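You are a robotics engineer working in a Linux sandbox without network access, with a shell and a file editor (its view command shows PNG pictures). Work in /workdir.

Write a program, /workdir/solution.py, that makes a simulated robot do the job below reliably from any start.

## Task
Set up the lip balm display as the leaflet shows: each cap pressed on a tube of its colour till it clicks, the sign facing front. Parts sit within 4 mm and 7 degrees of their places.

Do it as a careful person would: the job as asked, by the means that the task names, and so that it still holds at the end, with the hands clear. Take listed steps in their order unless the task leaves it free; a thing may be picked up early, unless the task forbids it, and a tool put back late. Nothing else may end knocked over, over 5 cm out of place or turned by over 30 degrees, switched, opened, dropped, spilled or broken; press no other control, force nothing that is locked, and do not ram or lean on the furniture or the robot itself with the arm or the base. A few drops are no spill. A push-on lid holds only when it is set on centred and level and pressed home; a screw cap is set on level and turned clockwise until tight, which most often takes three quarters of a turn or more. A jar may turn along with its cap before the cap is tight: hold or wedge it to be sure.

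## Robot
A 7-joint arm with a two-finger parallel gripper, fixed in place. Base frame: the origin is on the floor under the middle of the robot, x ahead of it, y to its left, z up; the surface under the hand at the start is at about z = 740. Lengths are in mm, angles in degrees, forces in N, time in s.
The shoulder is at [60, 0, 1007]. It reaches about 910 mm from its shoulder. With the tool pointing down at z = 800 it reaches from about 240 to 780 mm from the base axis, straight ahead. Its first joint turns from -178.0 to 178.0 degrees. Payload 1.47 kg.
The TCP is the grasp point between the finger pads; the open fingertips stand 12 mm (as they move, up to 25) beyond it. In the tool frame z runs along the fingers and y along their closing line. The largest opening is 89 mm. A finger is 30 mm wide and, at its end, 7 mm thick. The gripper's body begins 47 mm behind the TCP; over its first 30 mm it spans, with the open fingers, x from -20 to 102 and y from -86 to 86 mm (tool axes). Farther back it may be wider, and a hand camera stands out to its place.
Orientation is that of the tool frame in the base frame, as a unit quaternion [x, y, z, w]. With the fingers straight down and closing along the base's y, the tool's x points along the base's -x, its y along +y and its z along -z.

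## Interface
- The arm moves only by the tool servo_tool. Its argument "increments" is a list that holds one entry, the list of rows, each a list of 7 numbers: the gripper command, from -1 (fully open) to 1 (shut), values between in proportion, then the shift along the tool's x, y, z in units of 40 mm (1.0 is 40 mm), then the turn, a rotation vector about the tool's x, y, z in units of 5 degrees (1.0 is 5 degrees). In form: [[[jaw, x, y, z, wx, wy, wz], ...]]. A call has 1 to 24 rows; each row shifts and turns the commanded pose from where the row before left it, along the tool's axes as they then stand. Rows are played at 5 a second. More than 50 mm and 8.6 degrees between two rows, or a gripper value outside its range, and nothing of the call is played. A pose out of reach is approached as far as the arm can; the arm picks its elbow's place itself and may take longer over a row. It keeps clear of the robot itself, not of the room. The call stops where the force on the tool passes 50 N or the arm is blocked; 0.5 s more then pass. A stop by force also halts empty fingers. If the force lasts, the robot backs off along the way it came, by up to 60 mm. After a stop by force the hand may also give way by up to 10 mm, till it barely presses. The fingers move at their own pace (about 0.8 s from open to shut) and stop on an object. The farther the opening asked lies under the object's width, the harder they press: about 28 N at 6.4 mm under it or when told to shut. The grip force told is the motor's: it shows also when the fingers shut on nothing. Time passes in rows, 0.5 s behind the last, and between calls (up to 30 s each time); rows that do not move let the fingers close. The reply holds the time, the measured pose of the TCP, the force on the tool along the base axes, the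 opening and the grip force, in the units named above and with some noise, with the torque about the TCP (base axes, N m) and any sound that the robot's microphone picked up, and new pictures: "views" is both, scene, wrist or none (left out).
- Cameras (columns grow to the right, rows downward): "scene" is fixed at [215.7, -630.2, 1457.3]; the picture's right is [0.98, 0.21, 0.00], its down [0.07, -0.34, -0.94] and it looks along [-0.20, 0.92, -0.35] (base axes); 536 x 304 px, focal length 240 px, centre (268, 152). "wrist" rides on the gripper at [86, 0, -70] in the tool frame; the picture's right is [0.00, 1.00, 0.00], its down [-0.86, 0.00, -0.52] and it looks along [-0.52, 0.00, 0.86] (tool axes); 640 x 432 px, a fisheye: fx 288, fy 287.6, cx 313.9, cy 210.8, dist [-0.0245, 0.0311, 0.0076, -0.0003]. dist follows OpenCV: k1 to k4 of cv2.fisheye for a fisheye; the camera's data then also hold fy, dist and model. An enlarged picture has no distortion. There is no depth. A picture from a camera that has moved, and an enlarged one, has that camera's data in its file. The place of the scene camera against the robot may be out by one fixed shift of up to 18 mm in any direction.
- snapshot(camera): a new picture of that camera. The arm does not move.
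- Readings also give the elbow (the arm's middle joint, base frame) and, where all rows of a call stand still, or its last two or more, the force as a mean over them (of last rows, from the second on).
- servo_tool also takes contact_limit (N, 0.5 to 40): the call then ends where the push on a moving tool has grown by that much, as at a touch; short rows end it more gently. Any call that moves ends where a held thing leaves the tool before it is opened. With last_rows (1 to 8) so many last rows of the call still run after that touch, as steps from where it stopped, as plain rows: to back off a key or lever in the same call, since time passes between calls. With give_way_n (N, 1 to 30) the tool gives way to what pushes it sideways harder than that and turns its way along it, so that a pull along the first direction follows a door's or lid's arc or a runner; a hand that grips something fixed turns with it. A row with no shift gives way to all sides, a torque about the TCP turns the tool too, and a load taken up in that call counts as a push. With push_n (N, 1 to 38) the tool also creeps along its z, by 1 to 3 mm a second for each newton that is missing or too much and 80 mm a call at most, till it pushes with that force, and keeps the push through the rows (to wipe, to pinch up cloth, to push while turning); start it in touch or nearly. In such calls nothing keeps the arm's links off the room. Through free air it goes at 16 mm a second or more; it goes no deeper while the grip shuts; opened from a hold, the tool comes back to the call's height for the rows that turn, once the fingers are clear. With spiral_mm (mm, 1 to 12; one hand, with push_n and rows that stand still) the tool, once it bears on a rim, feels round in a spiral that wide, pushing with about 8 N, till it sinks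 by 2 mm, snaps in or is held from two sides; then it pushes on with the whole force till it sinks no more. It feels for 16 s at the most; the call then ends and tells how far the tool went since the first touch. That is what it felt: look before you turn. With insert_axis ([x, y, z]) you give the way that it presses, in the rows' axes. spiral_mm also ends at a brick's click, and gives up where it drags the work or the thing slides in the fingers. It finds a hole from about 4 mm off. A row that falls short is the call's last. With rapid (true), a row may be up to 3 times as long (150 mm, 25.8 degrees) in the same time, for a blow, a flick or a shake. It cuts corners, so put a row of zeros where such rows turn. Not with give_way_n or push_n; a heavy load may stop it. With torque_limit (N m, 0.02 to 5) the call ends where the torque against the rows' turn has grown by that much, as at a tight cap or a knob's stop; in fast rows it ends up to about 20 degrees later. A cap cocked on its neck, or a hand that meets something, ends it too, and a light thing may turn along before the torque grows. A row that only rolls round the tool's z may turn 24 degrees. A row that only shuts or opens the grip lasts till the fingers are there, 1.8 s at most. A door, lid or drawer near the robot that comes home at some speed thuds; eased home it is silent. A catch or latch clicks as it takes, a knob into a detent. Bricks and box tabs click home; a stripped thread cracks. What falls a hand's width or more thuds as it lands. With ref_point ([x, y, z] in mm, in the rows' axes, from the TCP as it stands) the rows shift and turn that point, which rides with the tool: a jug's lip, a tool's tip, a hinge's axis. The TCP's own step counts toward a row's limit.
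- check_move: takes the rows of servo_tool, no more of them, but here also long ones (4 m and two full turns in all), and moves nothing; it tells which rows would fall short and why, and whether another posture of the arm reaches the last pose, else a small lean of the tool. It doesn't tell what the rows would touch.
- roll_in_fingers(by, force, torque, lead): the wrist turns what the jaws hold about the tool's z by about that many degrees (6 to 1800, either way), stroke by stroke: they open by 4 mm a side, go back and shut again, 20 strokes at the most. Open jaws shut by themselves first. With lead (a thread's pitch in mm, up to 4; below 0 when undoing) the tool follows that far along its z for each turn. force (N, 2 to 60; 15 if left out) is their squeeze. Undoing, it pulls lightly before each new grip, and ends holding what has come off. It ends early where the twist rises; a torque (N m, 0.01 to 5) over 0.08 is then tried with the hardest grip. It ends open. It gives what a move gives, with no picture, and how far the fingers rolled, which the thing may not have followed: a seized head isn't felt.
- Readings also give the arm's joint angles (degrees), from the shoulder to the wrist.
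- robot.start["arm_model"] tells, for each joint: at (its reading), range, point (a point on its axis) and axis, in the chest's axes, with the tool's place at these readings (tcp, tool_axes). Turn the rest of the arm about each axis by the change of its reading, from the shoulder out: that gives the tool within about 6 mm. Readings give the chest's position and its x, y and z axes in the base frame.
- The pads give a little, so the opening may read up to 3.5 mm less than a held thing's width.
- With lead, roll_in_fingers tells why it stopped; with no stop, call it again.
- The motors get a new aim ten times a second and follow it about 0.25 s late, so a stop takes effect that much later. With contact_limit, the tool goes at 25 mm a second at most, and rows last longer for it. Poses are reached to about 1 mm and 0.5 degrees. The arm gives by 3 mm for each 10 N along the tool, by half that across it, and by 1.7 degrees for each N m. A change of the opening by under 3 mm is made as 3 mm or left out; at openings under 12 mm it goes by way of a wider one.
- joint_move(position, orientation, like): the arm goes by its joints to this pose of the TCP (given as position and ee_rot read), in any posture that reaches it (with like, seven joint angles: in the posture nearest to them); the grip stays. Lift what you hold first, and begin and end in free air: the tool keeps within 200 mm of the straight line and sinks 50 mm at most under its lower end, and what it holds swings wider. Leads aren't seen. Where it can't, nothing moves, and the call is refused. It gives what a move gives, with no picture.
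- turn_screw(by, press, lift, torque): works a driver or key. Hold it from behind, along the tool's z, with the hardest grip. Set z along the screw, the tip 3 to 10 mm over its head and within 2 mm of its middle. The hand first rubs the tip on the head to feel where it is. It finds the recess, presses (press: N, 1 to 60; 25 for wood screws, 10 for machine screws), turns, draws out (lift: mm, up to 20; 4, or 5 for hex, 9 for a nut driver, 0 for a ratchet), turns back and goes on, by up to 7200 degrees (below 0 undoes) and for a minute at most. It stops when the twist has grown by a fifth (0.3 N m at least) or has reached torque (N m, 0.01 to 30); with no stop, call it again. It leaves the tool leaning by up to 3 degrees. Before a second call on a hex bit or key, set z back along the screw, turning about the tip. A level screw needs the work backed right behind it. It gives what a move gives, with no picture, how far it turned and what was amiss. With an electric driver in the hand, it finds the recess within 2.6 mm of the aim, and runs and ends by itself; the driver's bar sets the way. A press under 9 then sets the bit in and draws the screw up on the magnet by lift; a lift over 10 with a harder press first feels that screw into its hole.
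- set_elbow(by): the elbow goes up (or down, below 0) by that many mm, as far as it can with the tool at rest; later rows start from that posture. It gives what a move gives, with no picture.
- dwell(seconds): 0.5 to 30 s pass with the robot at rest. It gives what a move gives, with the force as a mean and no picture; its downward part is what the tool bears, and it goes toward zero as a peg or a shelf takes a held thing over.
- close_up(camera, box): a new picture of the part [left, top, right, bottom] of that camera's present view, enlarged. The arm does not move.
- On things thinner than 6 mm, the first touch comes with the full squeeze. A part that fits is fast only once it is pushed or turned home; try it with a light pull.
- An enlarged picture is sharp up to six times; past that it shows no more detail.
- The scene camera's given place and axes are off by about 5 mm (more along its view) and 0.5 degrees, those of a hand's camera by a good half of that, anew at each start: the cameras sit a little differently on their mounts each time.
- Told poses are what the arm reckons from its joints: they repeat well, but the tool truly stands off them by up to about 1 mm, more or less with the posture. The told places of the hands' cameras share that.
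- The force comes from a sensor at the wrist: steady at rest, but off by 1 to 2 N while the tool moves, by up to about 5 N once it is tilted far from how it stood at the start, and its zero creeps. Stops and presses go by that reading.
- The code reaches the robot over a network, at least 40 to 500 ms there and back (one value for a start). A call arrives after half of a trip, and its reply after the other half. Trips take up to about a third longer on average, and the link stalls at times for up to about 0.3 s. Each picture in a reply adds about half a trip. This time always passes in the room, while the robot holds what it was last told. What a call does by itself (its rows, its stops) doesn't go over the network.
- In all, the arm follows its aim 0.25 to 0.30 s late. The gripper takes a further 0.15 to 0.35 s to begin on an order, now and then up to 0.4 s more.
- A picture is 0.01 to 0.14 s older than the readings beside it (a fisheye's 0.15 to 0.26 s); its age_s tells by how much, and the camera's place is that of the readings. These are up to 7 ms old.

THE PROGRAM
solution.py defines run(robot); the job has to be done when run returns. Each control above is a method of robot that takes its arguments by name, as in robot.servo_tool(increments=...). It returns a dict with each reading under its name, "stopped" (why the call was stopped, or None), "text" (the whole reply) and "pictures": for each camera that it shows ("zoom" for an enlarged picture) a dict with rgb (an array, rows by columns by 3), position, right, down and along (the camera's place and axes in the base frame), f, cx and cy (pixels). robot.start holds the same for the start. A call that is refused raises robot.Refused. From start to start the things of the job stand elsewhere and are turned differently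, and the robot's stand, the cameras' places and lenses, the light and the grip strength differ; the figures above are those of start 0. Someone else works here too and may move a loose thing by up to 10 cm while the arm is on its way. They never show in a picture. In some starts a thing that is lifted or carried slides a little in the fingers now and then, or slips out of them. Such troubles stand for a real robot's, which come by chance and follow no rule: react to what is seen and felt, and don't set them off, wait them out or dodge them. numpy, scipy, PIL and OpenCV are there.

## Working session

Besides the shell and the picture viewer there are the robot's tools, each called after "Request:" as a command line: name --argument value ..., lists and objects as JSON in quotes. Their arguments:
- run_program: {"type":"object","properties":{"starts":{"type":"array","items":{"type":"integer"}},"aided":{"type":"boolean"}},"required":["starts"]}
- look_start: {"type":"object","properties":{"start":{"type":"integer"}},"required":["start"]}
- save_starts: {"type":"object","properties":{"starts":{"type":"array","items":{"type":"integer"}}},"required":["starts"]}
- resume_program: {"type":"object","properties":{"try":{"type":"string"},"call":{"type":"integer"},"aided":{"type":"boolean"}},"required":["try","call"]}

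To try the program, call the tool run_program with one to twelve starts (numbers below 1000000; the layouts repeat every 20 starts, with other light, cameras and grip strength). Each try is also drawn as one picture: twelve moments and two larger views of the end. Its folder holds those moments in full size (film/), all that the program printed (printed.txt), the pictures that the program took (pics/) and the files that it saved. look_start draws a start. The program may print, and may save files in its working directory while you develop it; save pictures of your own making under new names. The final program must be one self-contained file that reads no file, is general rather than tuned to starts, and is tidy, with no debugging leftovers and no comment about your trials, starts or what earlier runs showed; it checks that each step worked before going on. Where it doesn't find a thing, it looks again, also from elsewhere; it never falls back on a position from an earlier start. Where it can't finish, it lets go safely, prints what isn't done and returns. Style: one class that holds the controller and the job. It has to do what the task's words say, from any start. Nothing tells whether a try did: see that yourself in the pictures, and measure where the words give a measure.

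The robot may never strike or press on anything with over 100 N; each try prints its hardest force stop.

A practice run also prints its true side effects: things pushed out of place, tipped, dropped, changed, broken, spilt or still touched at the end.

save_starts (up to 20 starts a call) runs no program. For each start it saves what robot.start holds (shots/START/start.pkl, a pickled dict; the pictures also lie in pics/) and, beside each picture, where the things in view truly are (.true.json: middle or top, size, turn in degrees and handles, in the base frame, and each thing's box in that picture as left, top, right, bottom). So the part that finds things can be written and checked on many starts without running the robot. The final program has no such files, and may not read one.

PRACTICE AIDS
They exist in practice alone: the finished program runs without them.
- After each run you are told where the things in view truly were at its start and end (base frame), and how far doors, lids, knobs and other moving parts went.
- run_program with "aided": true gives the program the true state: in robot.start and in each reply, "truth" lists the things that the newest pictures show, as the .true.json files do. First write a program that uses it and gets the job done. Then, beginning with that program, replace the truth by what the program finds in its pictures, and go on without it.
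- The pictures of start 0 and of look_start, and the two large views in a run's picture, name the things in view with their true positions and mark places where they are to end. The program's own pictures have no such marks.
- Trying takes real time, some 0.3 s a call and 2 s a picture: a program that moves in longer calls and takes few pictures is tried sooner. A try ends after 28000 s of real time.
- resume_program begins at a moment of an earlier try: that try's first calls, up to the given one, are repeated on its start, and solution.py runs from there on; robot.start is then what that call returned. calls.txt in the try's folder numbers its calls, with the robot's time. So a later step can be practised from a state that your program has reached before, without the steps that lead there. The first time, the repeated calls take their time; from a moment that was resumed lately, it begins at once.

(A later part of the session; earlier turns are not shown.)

View /workdir/dev/out.png

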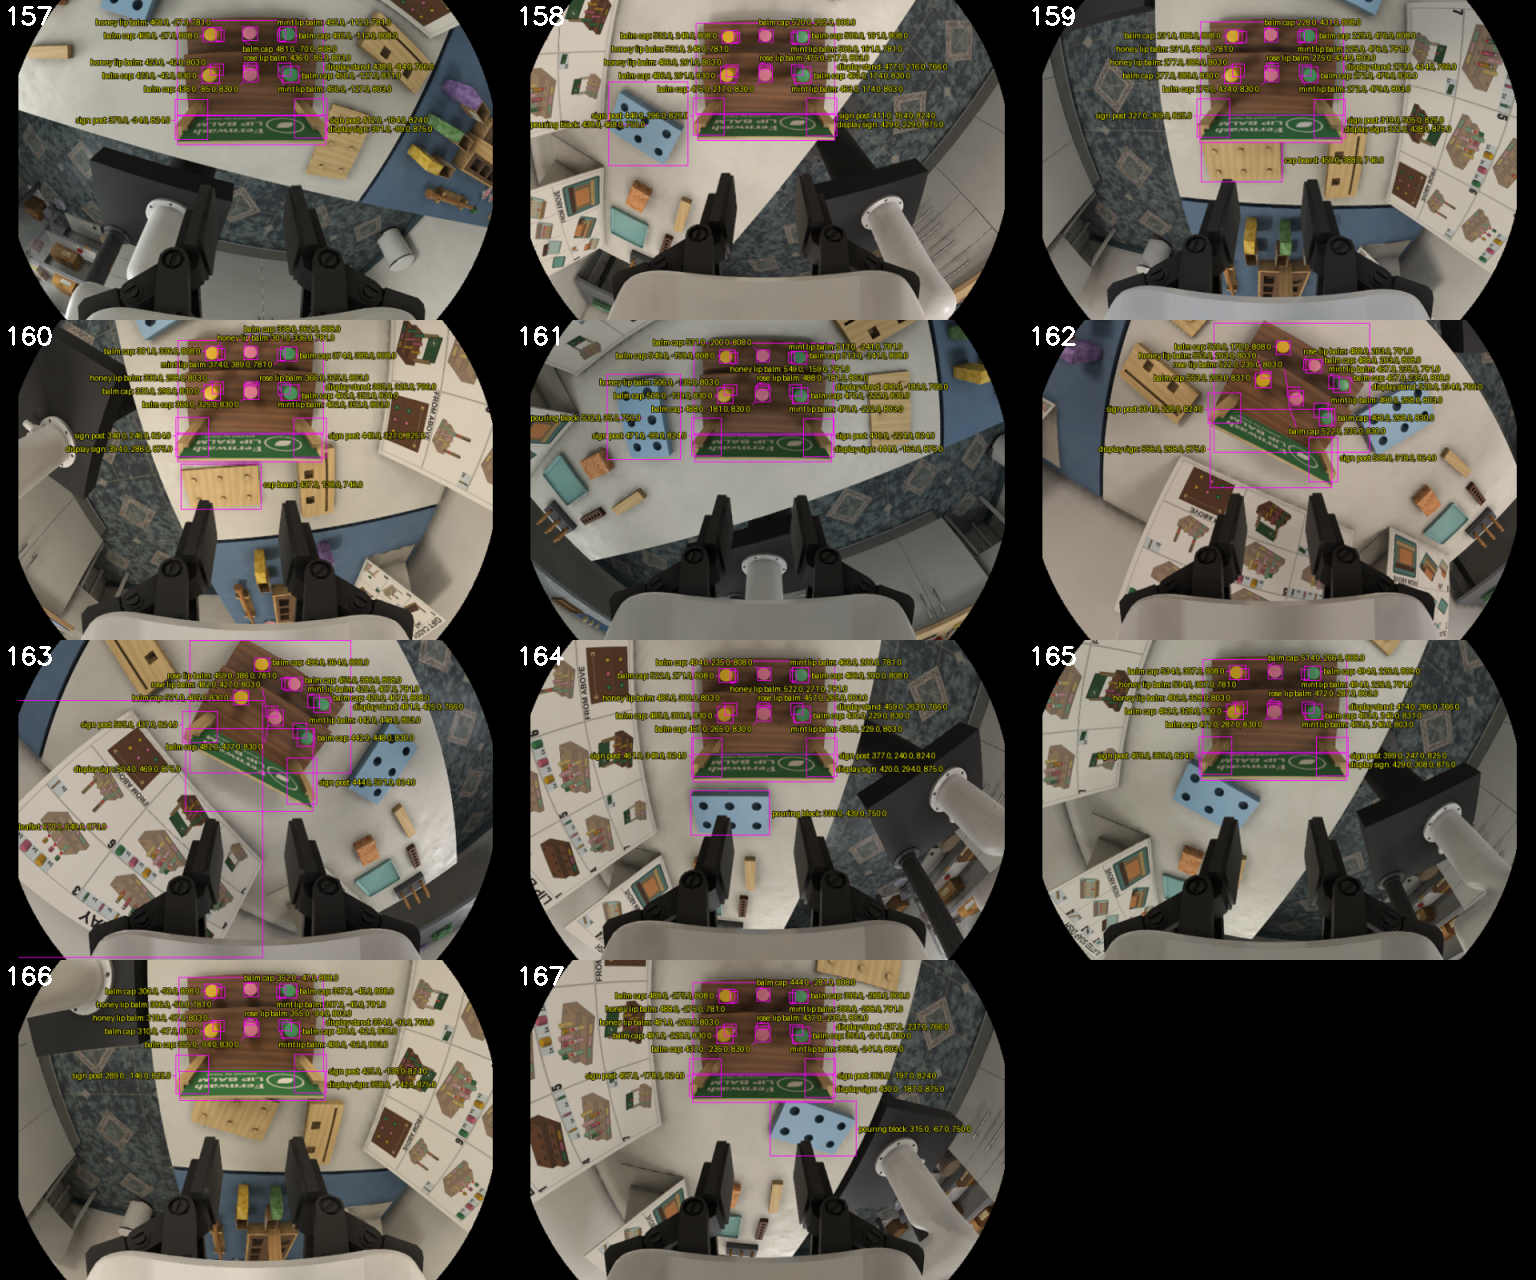

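```bash
cd /workdir && cp solution.py /tmp/final_v10.py && sed -n 420,900p solution.py
```

```text
        told=told, camera=told @ mount, hand=hand, cache={}, boxes=boxes,
        fingers=[(hand, low, high) for low, high in finger_boxes(opening)],
        focal=np.array([picture["f"], picture.get("fy", picture["f"])]),
        centre=np.array([picture["cx"], picture["cy"]]), fisheye=picture.get("dist"),
        rgb=picture["rgb"], image=(picture["rgb"] / white).astype(np.float32))


def project(view, points, camera=None):
    camera = view.camera if camera is None else camera
    local = (np.asarray(points, float) - camera[:3, 3]) @ camera[:3, :3]
    if view.fisheye is None:
        return local[..., :2] / np.maximum(local[..., 2:], 1.0) * view.focal + view.centre
    angle = np.arctan2(np.linalg.norm(local[..., :2], axis=-1, keepdims=True), local[..., 2:])
    bent = angle * (1 + sum(k * np.minimum(angle, 1.4) ** (2 * i + 2) for i, k in enumerate(view.fisheye)))
    return unit(local[..., :2]) * bent * view.focal + view.centre


def pixels_per_mm(view, point):
    return view.focal[0] / np.linalg.norm(np.asarray(point) - view.camera[:3, 3])


def sample(image, pixels, outside=0.0):
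    """The image at an array of pixels (..., 2)."""
    flat = pixels.reshape(-1, 2).astype(np.float32)
    rows = np.resize(flat, (len(flat) // 1024 + 1, 1024, 2))
    values = cv2.remap(image, rows, None, cv2.INTER_LINEAR, borderValue=(outside,) * 4)
    return values.reshape(-1, *image.shape[2:])[:len(flat)].reshape(*pixels.shape[:-1], *image.shape[2:])


def inside(view, points):
    pixels = project(view, points)
    return ((pixels > 4) & (pixels < np.array(view.image.shape[1::-1]) - 5)).all(1)


def hidden(view, points, middle):
    """Which points lie outside the picture, or behind the hand or a thing other than that at middle."""
    boxes = view.fingers + [box for box in view.boxes if distance(middle, box) > 4]
    return ~inside(view, points) | behind(points, boxes, view.camera[:3, 3])


def colour_map(view, colour):
    """1 where the picture has that colour."""
    if "hsv" not in view.cache:
        view.cache["hsv"] = cv2.split(cv2.cvtColor(cv2.GaussianBlur(view.image, (0, 0), 0.8), cv2.COLOR_RGB2HSV))
    if colour not in view.cache:
        hue, strength, value = view.cache["hsv"]

        def tint(low, high, least, most=1.0):
            return (hue > low) & (hue < high) & (strength > least) & (strength <= most) & (value > 0.1)
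        masks = {"mint": lambda: tint(112, 172, 0.13), "rose": lambda: tint(305, 356, 0.12),
                 "honey": lambda: tint(37, 62, 0.53) | tint(42, 62, 0.3),
                 "wood": lambda: tint(29, 50, 0.24, 0.6), "brown": lambda: tint(12, 31, 0.33),
                 "blue": lambda: tint(190, 240, 0.2), "green": lambda: tint(80, 172, 0.12),
                 "table": lambda: (strength < 0.14) & (value > 0.3), "lit": lambda: (strength < 0.14) & (value > 0.68)}
        view.cache[colour] = masks[colour]().astype(np.float32)
    return view.cache[colour]


def edge_map(view, blur):
    """How strongly an edge runs through each pixel, as (cos, sin) of twice its normal's angle."""
    blur = max(0.7, round(blur * 2) / 2)
    if blur not in view.cache:
        smooth = cv2.GaussianBlur(view.image, (0, 0), 0.6 * blur)
        scale = 0.3 * blur / (smooth.mean(2, keepdims=True) + 0.2)
        gx, gy = cv2.Sobel(smooth, -1, 1, 0) * scale, cv2.Sobel(smooth, -1, 0, 1) * scale
        tensor = cv2.GaussianBlur(np.dstack([(gx * gx - gy * gy).sum(2), (2 * gx * gy).sum(2),
                                             (gx * gx + gy * gy).sum(2)]), (0, 0), 0.6 * blur)
        size = np.sqrt(tensor[..., 2:])
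        view.cache[blur] = np.ascontiguousarray(tensor[..., :2] / (size + 1e-4) / (size + 0.15))
    return view.cache[blur]


def seen_edges(view, part, place):
    """The part's outline at that place: its points in its own frame and in the base frame, and
    their normals in the picture."""
    local, tangents = outline(part.kind, apply(inverse(place), view.camera[:3, 3]))
    keep = apply(place, local)[:, 2] > foot_of(part, place)[2] + part.sunk - 0.01
    local, tangents = local[keep], tangents[keep]
    points = apply(place, local)
    run = unit(project(view, apply(place, local + 0.2 * tangents)) - project(view, points))
    return local, points, run[:, ::-1] * (1, -1)


def colour_share(view, part, place, shifts):
    """How much of the part's skin shows its colour, for each shift of the place; green beside the sign counts against it."""
    colour, points = skin(part.kind, part.colour, apply(inverse(place), view.camera[:3, 3]))
    points = apply(place, points)
    visible = ~hidden(view, points, middle_of(part, place))
    if abs(shifts).max() < 12 and visible.sum() > 2:
        points = points[visible]
    shares = sample(colour_map(view, colour), project(view, points + shifts[:, None])).mean(1)
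    if part.kind == "sign":
        shares -= 2 * sample(colour_map(view, "green"), project(view, apply(place, SIGN_SURROUND) + shifts[:, None])).mean(1)
    return shares


def scan(view, part, places, shifts, step, count):
    """The count best (score, pose) among all shifts of the places, well apart from one another."""
    found = []
    for place in places:
        middle = shifts.mean(0)
        place, moves = shifted(place, middle), shifts - middle
        colours = colour_share(view, part, place, moves)
        likely = np.argsort(-colours)[:2500]
        likely = likely[colours[likely] > 0.3]
        if not len(likely):
            continue
        _, points, normals = seen_edges(view, part, place)
        thin = slice(None, None, max(1, len(points) // 100))
        if count == 1:
            thin = ~hidden(view, points, middle_of(part, place))
        doubled = np.stack([normals[:, 0] ** 2 - normals[:, 1] ** 2, 2 * normals.prod(1)], 1)[thin]
        edges = edge_map(view, 0.6 * step * pixels_per_mm(view, points.mean(0)))
        fits = (sample(edges, project(view, points[thin] + moves[likely, None])) * doubled).sum(2).mean(1)
        scores = fits + 0.3 * colours[likely]
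        for _ in range(count):
            best = scores.argmax()
            if scores[best] > 0:
                found.append((scores[best], shifted(place, moves[likely[best]])))
            scores[np.linalg.norm(moves[likely] - moves[likely[best]], axis=1) < 3 * step] = 0
    return sorted(found, key=lambda item: -item[0])[:count]


def match_edges(view, part, place, reach):
    """For the outline's visible points: the nearest clear edge within reach (mm) in the picture."""
    local, points, normals = seen_edges(view, part, place)
    visible = ~hidden(view, points, middle_of(part, place))
    local, points, normals = local[visible], points[visible], normals[visible]
    scale = pixels_per_mm(view, apply(place, local.mean(0)) if len(local) else place[:3, 3])
    reach = max(reach * scale, 1.5)
    steps = span(reach + 2, 0.5)
    pixels = project(view, points)
    across = normals[:, None, None] * steps[:, None, None]
    beside = (normals[:, ::-1] * (1, -1))[:, None, None] * span(1.5, 0.75)[:, None]
    profile = sample(view.image, pixels[:, None, None] + across + beside, np.nan).mean(2)
    rise = np.linalg.norm(profile[:, 4:] - profile[:, :-4], axis=2)
    rise = np.nan_to_num(rise / (profile.mean(2).mean(1, keepdims=True) + 0.2))
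    before, here, after = rise[:, :-2], rise[:, 1:-1], rise[:, 2:]
    offsets = steps[3:-3] + 0.25 * (before - after) / np.minimum(before - 2 * here + after, -1e-9)
    peaks = (here >= before) & (here > after) & (here > 0.045)
    merit = np.where(peaks, np.minimum(here, 0.5) ** 0.7 * np.exp(-np.where(peaks, offsets / reach, 0) ** 2), 0)
    best = (np.arange(len(local)), merit.argmax(1))
    found = peaks[best]
    offset = np.where(found, offsets[best], np.inf)
    met = local[abs(offset) < max(0.9, 0.3 * scale)]
    return SimpleNamespace(local=local[found], normals=normals[found], weight=np.minimum(here[best][found] / 0.2, 1),
                           pixels=pixels[found] + normals[found] * offset[found, None], scale=scale,
                           met=met, share=len(met) / max(len(local), 28))


def edge_errors(view, matches, place, camera=None):
    """How far (mm) the outline lies from the edges that were matched."""
    apart = project(view, apply(place, matches.local), camera) - matches.pixels
    return (apart * matches.normals).sum(1) / matches.scale


def refine(view, part, place, play, frame=None, reaches=(2.0, 1.2, 0.7, 0.5)):
    """Fits the pose to the picture's edges. play tells how far it may shift along and turn about
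    the axes of frame (by default, level axes at its own origin). Returns pose and quality."""
    frame = pose(place[:3, 3]) if frame is None else frame
    within, play, change = inverse(frame) @ place, np.asarray(play, float), np.zeros(6)

    def placed(by):
        return frame @ pose(*np.split(by * play, 2)) @ within
    for reach in reaches:
        matches = match_edges(view, part, placed(change), reach)
        if len(matches.local) < 8:
            return place, 0.0
        for _ in range(3):
            errors = edge_errors(view, matches, placed(change))
            slopes = np.stack([(edge_errors(view, matches, placed(change + 1e-3 * axis)) - errors) / 1e-3
                               for axis in np.eye(6)], 1)
            weights = matches.weight / (1 + (errors / max(0.3 * reach, 0.4 / matches.scale)) ** 2) / 0.3 ** 2
            change -= np.linalg.solve(slopes.T * weights @ slopes + np.eye(6), slopes.T * weights @ errors + change)
    place = placed(change)
    matches = match_edges(view, part, place, reaches[-1])
    colour = colour_share(view, part, place, np.zeros((1, 3)))[0]
    return place, matches.share * min(1.0, 0.4 + colour)


def locate(view, part, places, shifts, step, play, frame=None, count=3):
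    """The best (pose, quality) of the part among all shifts of the places."""
    fits = [refine(view, part, place, play, frame, (1.2 * step, 0.7 * step, 0.7, 0.5))
            for _, place in scan(view, part, places, shifts, step, count)]
    return max(fits, key=lambda fit: fit[1], default=(places[0], 0.0))


def settle(view, post):
    """The best (pose, quality) of a leaning post near its present pose: at another slope, or rolled."""
    low = min(axis_of(post), key=lambda point: point[2])
    places = [swung(post.pose, low, slope * along(heading(post.pose[:3, 2]) + 90)) @ upright((0, 0, 0), roll)
              for slope, roll in grid((-6, 0, 6), range(0, 88, 22))]
    return max((locate(view, post, [place], grid(span(6, 1.5), span(6, 1.5), [0]), 1.5, (3, 3, 0.7, 8, 8, 8), pose(low), 1)
                for place in places), key=lambda fit: fit[1])


def straight_edges(view):
    """The longest straight edges of an enlarged picture, as the normals of their planes through the eye."""
    found = [cv2.createLineSegmentDetector().detect(channel)[0] for channel in cv2.split(view.rgb)]
    ends = np.vstack([np.zeros((0, 1, 4))] + [some for some in found if some is not None]).reshape(-1, 2, 2)
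    ends = ends[np.argsort(-np.linalg.norm(ends[:, 0] - ends[:, 1], axis=1))]
    rays = unit(np.dstack([(ends - view.centre) / view.focal, np.ones(ends.shape[:2])])) @ view.camera[:3, :3].T
    normals = np.zeros((0, 3))
    for pair in rays:
        if len(normals) < 50 and (abs(normals @ pair.T).max(1) > 2 / view.focal[0]).all():
            normals = np.vstack([normals, unit(np.cross(*pair))])
    return normals


def sheets(view):
    """The poses, low over the table, in which four straight edges of the picture would frame the sign."""
    (wide, deep, top), edges, eye = SIZE["sign"], straight_edges(view), view.camera[:3, 3]
    pairs = edges[np.argwhere(np.triu((abs(edges @ edges.T) > 0.72) & (abs(edges @ edges.T) < 0.998)))]
    runs = unit(np.cross(pairs[:, 0], pairs[:, 1]))
    long, short = np.nonzero(abs(runs @ runs.T) < 0.1)
    normals = unit(np.cross(runs[long], runs[short]))
    rays = np.cross(pairs[long, :, None], pairs[short, None]).reshape(-1, 4, 3)
    corners = rays / (rays @ normals[:, :, None] + 1e-12)
    length, height = [np.linalg.norm(corners[:, other] - corners[:, 0], axis=1) for other in (1, 2)]
    corners *= (np.sign(corners[:, 0] @ view.camera[:3, 2]) * (wide + top) / (length + height + 1e-12))[:, None, None]
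    levels = eye[2] + corners[..., 2] - TABLE
    in_front = (corners @ view.camera[:3, 2]).min(1) > 40
    for index in np.flatnonzero(in_front & (abs(length * top - height * wide) < 0.08 * height * wide)
                                & (levels.min(1) > -12) & (levels.min(1) < 115)):
        middle, run = corners[index].mean(0), runs[long[index]]
        away = normals[index] * np.sign(normals[index] @ middle)
        place = pose(eye + middle + deep / 2 * away)
        place[:3, :3] = np.transpose([run, away, np.cross(run, away)])
        if sample(colour_map(view, "green"), project(view, apply(place, grid(span(55, 11), [0], span(28, 7))))).mean() < 0.2:
            place = place @ upright((0, 0, 0), 180)
        yield place @ pose((0, 0, -top / 2))


def framed(view, sign, place):
    """Whether each of the sign's four sides shows in the picture at that place."""
    (wide, deep, top), (x, y, z) = SIZE["sign"], match_edges(view, sign, place, 0.5).met.T
    return all((side & (abs(y) == deep / 2)).sum() > 5 for side in (x == -wide / 2, x == wide / 2, z == 0, z == top))


def fallen_sign(view):
    """The sign where it fits the picture best, whatever its pose."""
    sign = new_part("sign")
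    likely = sorted((place for place in sheets(view) if colour_share(view, sign, place, np.zeros((1, 3)))[0] > 0.5),
                    key=lambda place: -match_edges(view, sign, place, 1.5).weight.sum())[:8]
    for place in likely:
        place, quality = refine(view, sign, place, (6, 6, 6, 4, 4, 4), pose(middle_of(sign, place)), (3, 2, 1, 0.7, 0.5))
        if quality > max(sign.quality, 0.8) and foot_of(sign, place)[2] > TABLE - 7 and framed(view, sign, place):
            sign.pose, sign.quality = grounded(sign, place), quality
    return sign


def refit_sign(view, sign, radius):
    """The sign within radius of its known pose, or wherever it shows whole; in the rack, it may have tipped in the slot."""
    view.boxes = [box for box in view.boxes if distance(middle_of(sign), box) > 4]
    found, hinge = new_part("sign", sunk=sign.sunk) if sign.sunk else fallen_sign(view), np.cross(UP, sign.pose[:3, 1])
    if found.pose is None:
        places = [swung(sign.pose, foot_of(sign), lean * hinge) for lean in span(radius / 3 * bool(sign.sunk), 2)]
        play = (3, 3, 0.01, 1.5, 1.5, 3) if sign.sunk else (2, 2, 0.7, 0.7, 0.7, 1)
        found.pose, found.quality = locate(view, found, places, grid(span(radius, 1.5), span(radius, 1.5), [0]), 1.5, play,
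                                           pose(foot_of(sign) if sign.sunk else middle_of(sign)))
    elif found.pose[:3, 2] @ sign.pose[:3, 2] < 0:
        found.pose = end_for_end(found)
    return found


def calibrate(views, stand):
    """The camera's true pose in its told frame, and the stand's pose, from views on all sides."""
    matches = []
    for view in views:
        place, quality = locate(view, stand, [stand.pose @ upright((0, 0, 0), a) for a in span(3, 1.5)],
                                grid(span(22, 2), span(22, 2), span(12, 6)), 2, (5, 5, 5, 0.5, 0.5, 3), count=2)
        if quality > 0.5:
            matches.append((view, match_edges(view, stand, place, 0.5), place))
    if len(matches) < 3 or max(gap(m[2], matches[0][2]) for m in matches) > 32:
        return None

    def unpack(x):
        return pose(x[:3], x[3:6]), stand.pose @ upright((x[6], x[7], 0), x[8])

    def errors(x):
        mount, place = unpack(x)
        return np.concatenate([edge_errors(view, found, place, view.told @ mount) for view, found, _ in matches]
                              + [x[:6] * (0.2, 0.2, 0.2, 2, 2, 2)])
    result = least_squares(errors, np.zeros(9), loss="soft_l1", f_scale=0.5)
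    return unpack(result.x) if np.median(abs(result.fun)) < 0.5 else None


def on_level(view, pixel, level):
    """The point at that height which shows at a pixel of the fisheye's picture."""
    offset = (np.asarray(pixel) - view.centre) / view.focal
    angle = bent = np.linalg.norm(offset)
    for _ in range(5):
        angle = bent / (1 + sum(k * angle ** (2 * i + 2) for i, k in enumerate(view.fisheye)))
    ray = view.camera[:3, :3] @ np.append(unit(offset) * np.sin(angle), np.cos(angle))
    return view.camera[:3, 3] + ray * (level - view.camera[2, 3]) / min(ray[2], -0.05)


def blobs(view, colour, least, most):
    """The patches of that colour within the arm's reach and of a size (mm) between least and most,
    as points a little over the table."""
    _, _, stats, middles = cv2.connectedComponentsWithStats(colour_map(view, colour).astype(np.uint8))
    spots = [(on_level(view, middle, TABLE + 30), np.sqrt(stat[4])) for stat, middle in zip(stats[1:], middles[1:])
             if stat[4] > 8]
    return [spot for spot, size in spots
            if least < size / pixels_per_mm(view, spot) < most and 150 < np.linalg.norm((spot - SHOULDER)[:2]) < 840]


def ground_share(view, colour, point, *radii):
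    """How much of the level rings round the point shows that colour."""
    points = np.vstack([ring(point, radius, 24)[0] for radius in radii])
    return sample(colour_map(view, colour), project(view, points)).mean()


def covers_neck(view, cap):
    """Whether the cap's colour shows where a bare tube has its white neck."""
    facing = heading(apply(inverse(cap.pose), view.camera[:3, 3]))
    band = [0.42 * SIZE["cap"][0] * along(facing + turn) + z * UP for turn, z in grid((-50, -15, 15, 50), (8, 10, 12))]
    return sample(colour_map(view, cap.colour), project(view, apply(cap.pose, band))).mean() > 0.72


def hollowness(view, part, place):
    """How sharply a cap's mouth or a post's slot stands out from its border where that pose would have it;
    an end that is out of sight gets the benefit of the doubt."""
    if part.kind == "cap":
        probes = [(place, -UP, [ring((0, 0, z), radius, 24)[0] for radius in (5.3, 7.3)]) for z in span(1.5 * lying(part), 1.5)]
    else:
        top = SIZE["post"][2]
        probes = [(place @ upright((0, 0, 0), roll), face, [line + (0, y, 0) for y in (0, -4.2, 4.2)])
                  for roll in range(0, 360, 90)
                  for face, line in ((UP, grid(range(2, 7), [0], [top])), (along(0), grid([7], [0], top - np.arange(4, 41, 6))))]
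    contrasts = []
    for frame, face, lines in probes:
        points = apply(frame, lines)
        facing = unit(view.camera[:3, 3] - points[0].mean(0)) @ frame[:3, :3] @ face
        inner, *border = sample(view.image, project(view, points))
        steps = np.linalg.norm(inner - np.clip(inner, np.min(border, 0), np.max(border, 0)), axis=1)
        if facing > 0.15 and hidden(view, points[0], middle_of(part)).mean() < 0.5:
            contrasts.append(np.percentile(steps / np.linalg.norm(border[0] + 0.02, axis=1), 30))
        elif face[2]:
            contrasts.append(FAINTEST_HOLLOW[part.kind])
    return max(contrasts)


def logo_contrast(view, sign, place):
    """How much greener the sign is round the leaf of its logo than on it, where that pose would have it."""
    leaf, ground = [apply(place @ pose(LOGO, (90, 0, 0)), ring((0, 0, 0), radius, 24)[0]) for radius in (2.5, 15)]
    return np.subtract(*sample(colour_map(view, "green"), project(view, np.array([ground, leaf]))).mean(1))


def right_way_round(view, part):
    """Above 0 where the picture shows the part's ends as its pose has them, below 0 where swapped."""
    mark = logo_contrast if part.kind == "sign" else hollowness
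    return mark(view, part, part.pose) - mark(view, part, end_for_end(part))


# ---------------------------------------------------------------- reach, clearance and grips

def azimuth(place):
    return heading(place[:3, 3] - SHOULDER)


def wrist_roll(hand):
    return wrap(azimuth(hand) - hand_yaw(hand))


def stretch(hand):
    """The distance from shoulder to wrist that this pose asks for."""
    x, y, z = (hand[:3, 3] - SHOULDER) @ hand[:3, :3]
    return np.hypot(z - WRIST_BEHIND, np.hypot(x, y) - WRIST_ASIDE)


def wrist_bend(hand):
    """How far the hand points under the forearm's line, as a sine; the wrist flips where this turns negative."""
    wrist = apply(hand, (0, 0, -WRIST_BEHIND)) - SHOULDER
    out, up = np.hypot(*wrist[:2]) - WRIST_ASIDE, wrist[2]
    reach = np.hypot(out, up)
    fold = np.arccos(np.clip((FOREARM ** 2 + reach ** 2 - UPPER_ARM ** 2) / (2 * FOREARM * reach), -1, 1))
    slope = np.arctan2(up, out) - fold - np.radians(FOREARM_DROOP)
    return hand[:3, 2] @ (np.sin(slope) * along(heading(wrist)) - np.cos(slope) * UP)


def flipped(hand):
    return wrist_bend(hand) < -0.2


def arm_pose(model, joints):
    """The hand's pose at these joint angles."""
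    hand = pose(model["tcp"])
    hand[:3, :3] = np.transpose(model["tool_axes"])
    for joint, at, axis, point in reversed(list(zip(joints, model["at"], model["axis"], model["point"]))):
        hand = pose(point, (joint - at) * np.array(axis)) @ shifted(hand, -np.array(point))
    return raised(hand, SHOULDER[2])


def within_reach(hand):
    for _ in range(5):
        hand = shifted(hand, (np.clip(stretch(hand), ARM_FOLDED, ARM_LENGTH) - stretch(hand)) * along(azimuth(hand)))
    return hand


@lru_cache
def hand_points(opening=OPEN):
    """Points all through the tapering fingers and between them, the gripper's body, the camera's bracket and the wrist."""
    fingers = [(x, side * (opening / 2 + share * np.interp(up, (0, 18, 34, 40), (7.5, 14, 17, 28))), fingertip(opening) - up)
               for x, side, share, up in grid(span(FINGER_HALF, FINGER_HALF / 2), (-1, 0, 1), (0, 0.5, 1), range(0, 73, 4))]
    body = [grid(np.linspace(back, 104, 12), np.linspace(-66, 66, 12), depths)
            for back, depths in ((-22, (-47, -62)), (-48, (-77, -100, -130, -160)))]
    return np.vstack([fingers, *body, grid(span(55, 11), span(55, 11), range(-310, -160, 30))])


def lowest(hand):
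    return apply(hand, hand_points())[:, 2].min()


def strain(hand, boxes, opening=OPEN, may_flip=False):
    """How awkward a pose of the hand is among these obstacles; infinite if it can't be taken."""
    length, bend = stretch(hand), wrist_bend(hand)
    if not ARM_FOLDED < length < ARM_LENGTH or flipped(hand) and not may_flip or abs(wrist_roll(hand)) > WRIST_ROLL:
        return np.inf
    points = apply(hand, hand_points(opening))
    if points[:, 2].min() < TABLE + 1:
        return np.inf
    clear = min([distance(points, box).min() for box in boxes if distance(hand[:3, 3], box) < 210 + 130 * may_flip], default=99)
    if clear < 1:
        return np.inf
    return ((wrist_roll(hand) / 130) ** 2 + (max(14 - clear, 0) / 4) ** 2 + (180 - lean_of(hand)) / 20
            + max(length + 12 - ARM_LENGTH, 0) / 8 + max(ARM_FOLDED + 60 - length, 0) / 30 + 15 * max(0.15 - bend, 0))


def headroom(points, box, margin):
    """How far the points must rise to pass over the box with that margin."""
    heights = corners_of(box)[:, 2]
    near = distance(points * (1, 1, 0) + heights.mean() * UP, box) < margin
    return heights.max() + margin - points[near, 2].min(initial=np.inf)


def make_grip(part, hand, hold, cost=0.0):
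    """hold is the part's pose in the tool frame, cost how awkward the grip is in itself."""
    endwise = min(abs(hold[1, 2]), 1.0) * lying(part)
    width = endwise * SIZE[part.kind][2] + np.sqrt(1 - endwise ** 2) * WIDTHS[part.kind]
    opening = max(width + 8, OPEN + 13 * (part.kind == "sign"))
    return SimpleNamespace(hand=hand, hold=hold, cost=cost, width=width, opening=opening, may_flip=astray(part))


def low_grip(part, point, yaw, pitch, width=0.0, cost=0.0):
    """The grip with the fingertips just over that point."""
    tips = point + (2.5 + FINGER_HALF * abs(np.sin(np.radians(pitch)))) * UP
    hand = hand_pose(tips, yaw, pitch) @ pose((0, 0, -fingertip(width)))
    return make_grip(part, hand, inverse(hand) @ part.pose, cost)


def lying_grips(part):
    """Grips that can stand the part up, and others, by its flanks or its ends, that can only move it."""
    axis, (wide, _, length) = heading(part.pose[:3, 2]), SIZE[part.kind]

    def under(at):
        return apply(part.pose, (0, 0, at)) - wide / 2 * UP
    ways = [low_grip(part, under(at), axis + turn, pitch) for turn, pitch, at in RIGHTING_GRIPS[part.kind]]
    for yaw in (axis, axis + 180):
        for at in np.linspace(5, length - 5, 2 + int(length / 30)):
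            ways += [low_grip(part, under(at) + ahead * along(yaw), yaw, pitch, cost=1)
                     for pitch, ahead in ((0, 0), (0, -11), (0, 11), (20, 10), (40, 12))]
        if length < FULL_OPENING - 8 and abs(lean_of(part.pose) - 90) < 8:
            for turn, aside, lift in grid(range(15, 180, 15) if part.kind == "cap" else (75, 90, 105), (0, -9, 9, -12, 12), (0, 6.5)):
                ways.append(low_grip(part, under(length / 2) + aside * along(yaw + turn) + lift * UP, yaw + turn, 0, length,
                                     2 + abs(aside) / 6 + lift + 8 * (turn != 90)))
    return ways


def stray_sign_grips(sign):
    """Grips by the sign's faces, over any of its edges, and by its long edges, to stand it on a short one."""
    (wide, deep, top), ways = SIZE["sign"], []
    for roll, yaw, pitch, aside in grid(range(0, 360, 90), (0, 180), (0, -25, 25, -32, 32), span(0.3, 0.15)):
        length, height = (top, wide) if roll % 180 else (wide, top)
        grip = hand_pose((aside * length, 0, height - 21), yaw, pitch) @ pose((0, 0, -FINGERTIP))
        ways.append((inverse(on_edge(roll)) @ grip, 5 * abs(aside)))
    for face, yaw, pitch, aside in grid((90, -90), (0, 180), (-12, -25), span(45, 15)):
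        tips = (aside, 0, 0.7 - deep / 2 - FINGER_HALF * np.sin(np.radians(pitch)))
        grip = hand_pose(tips, yaw, pitch) @ pose((0, 0, -fingertip(top)))
        ways.append((pose((0, 0, top / 2), (face, 0, 0)) @ grip, 6 + abs(aside) / 20))
    body = hand_points()[hand_points()[:, 2] < -40]
```

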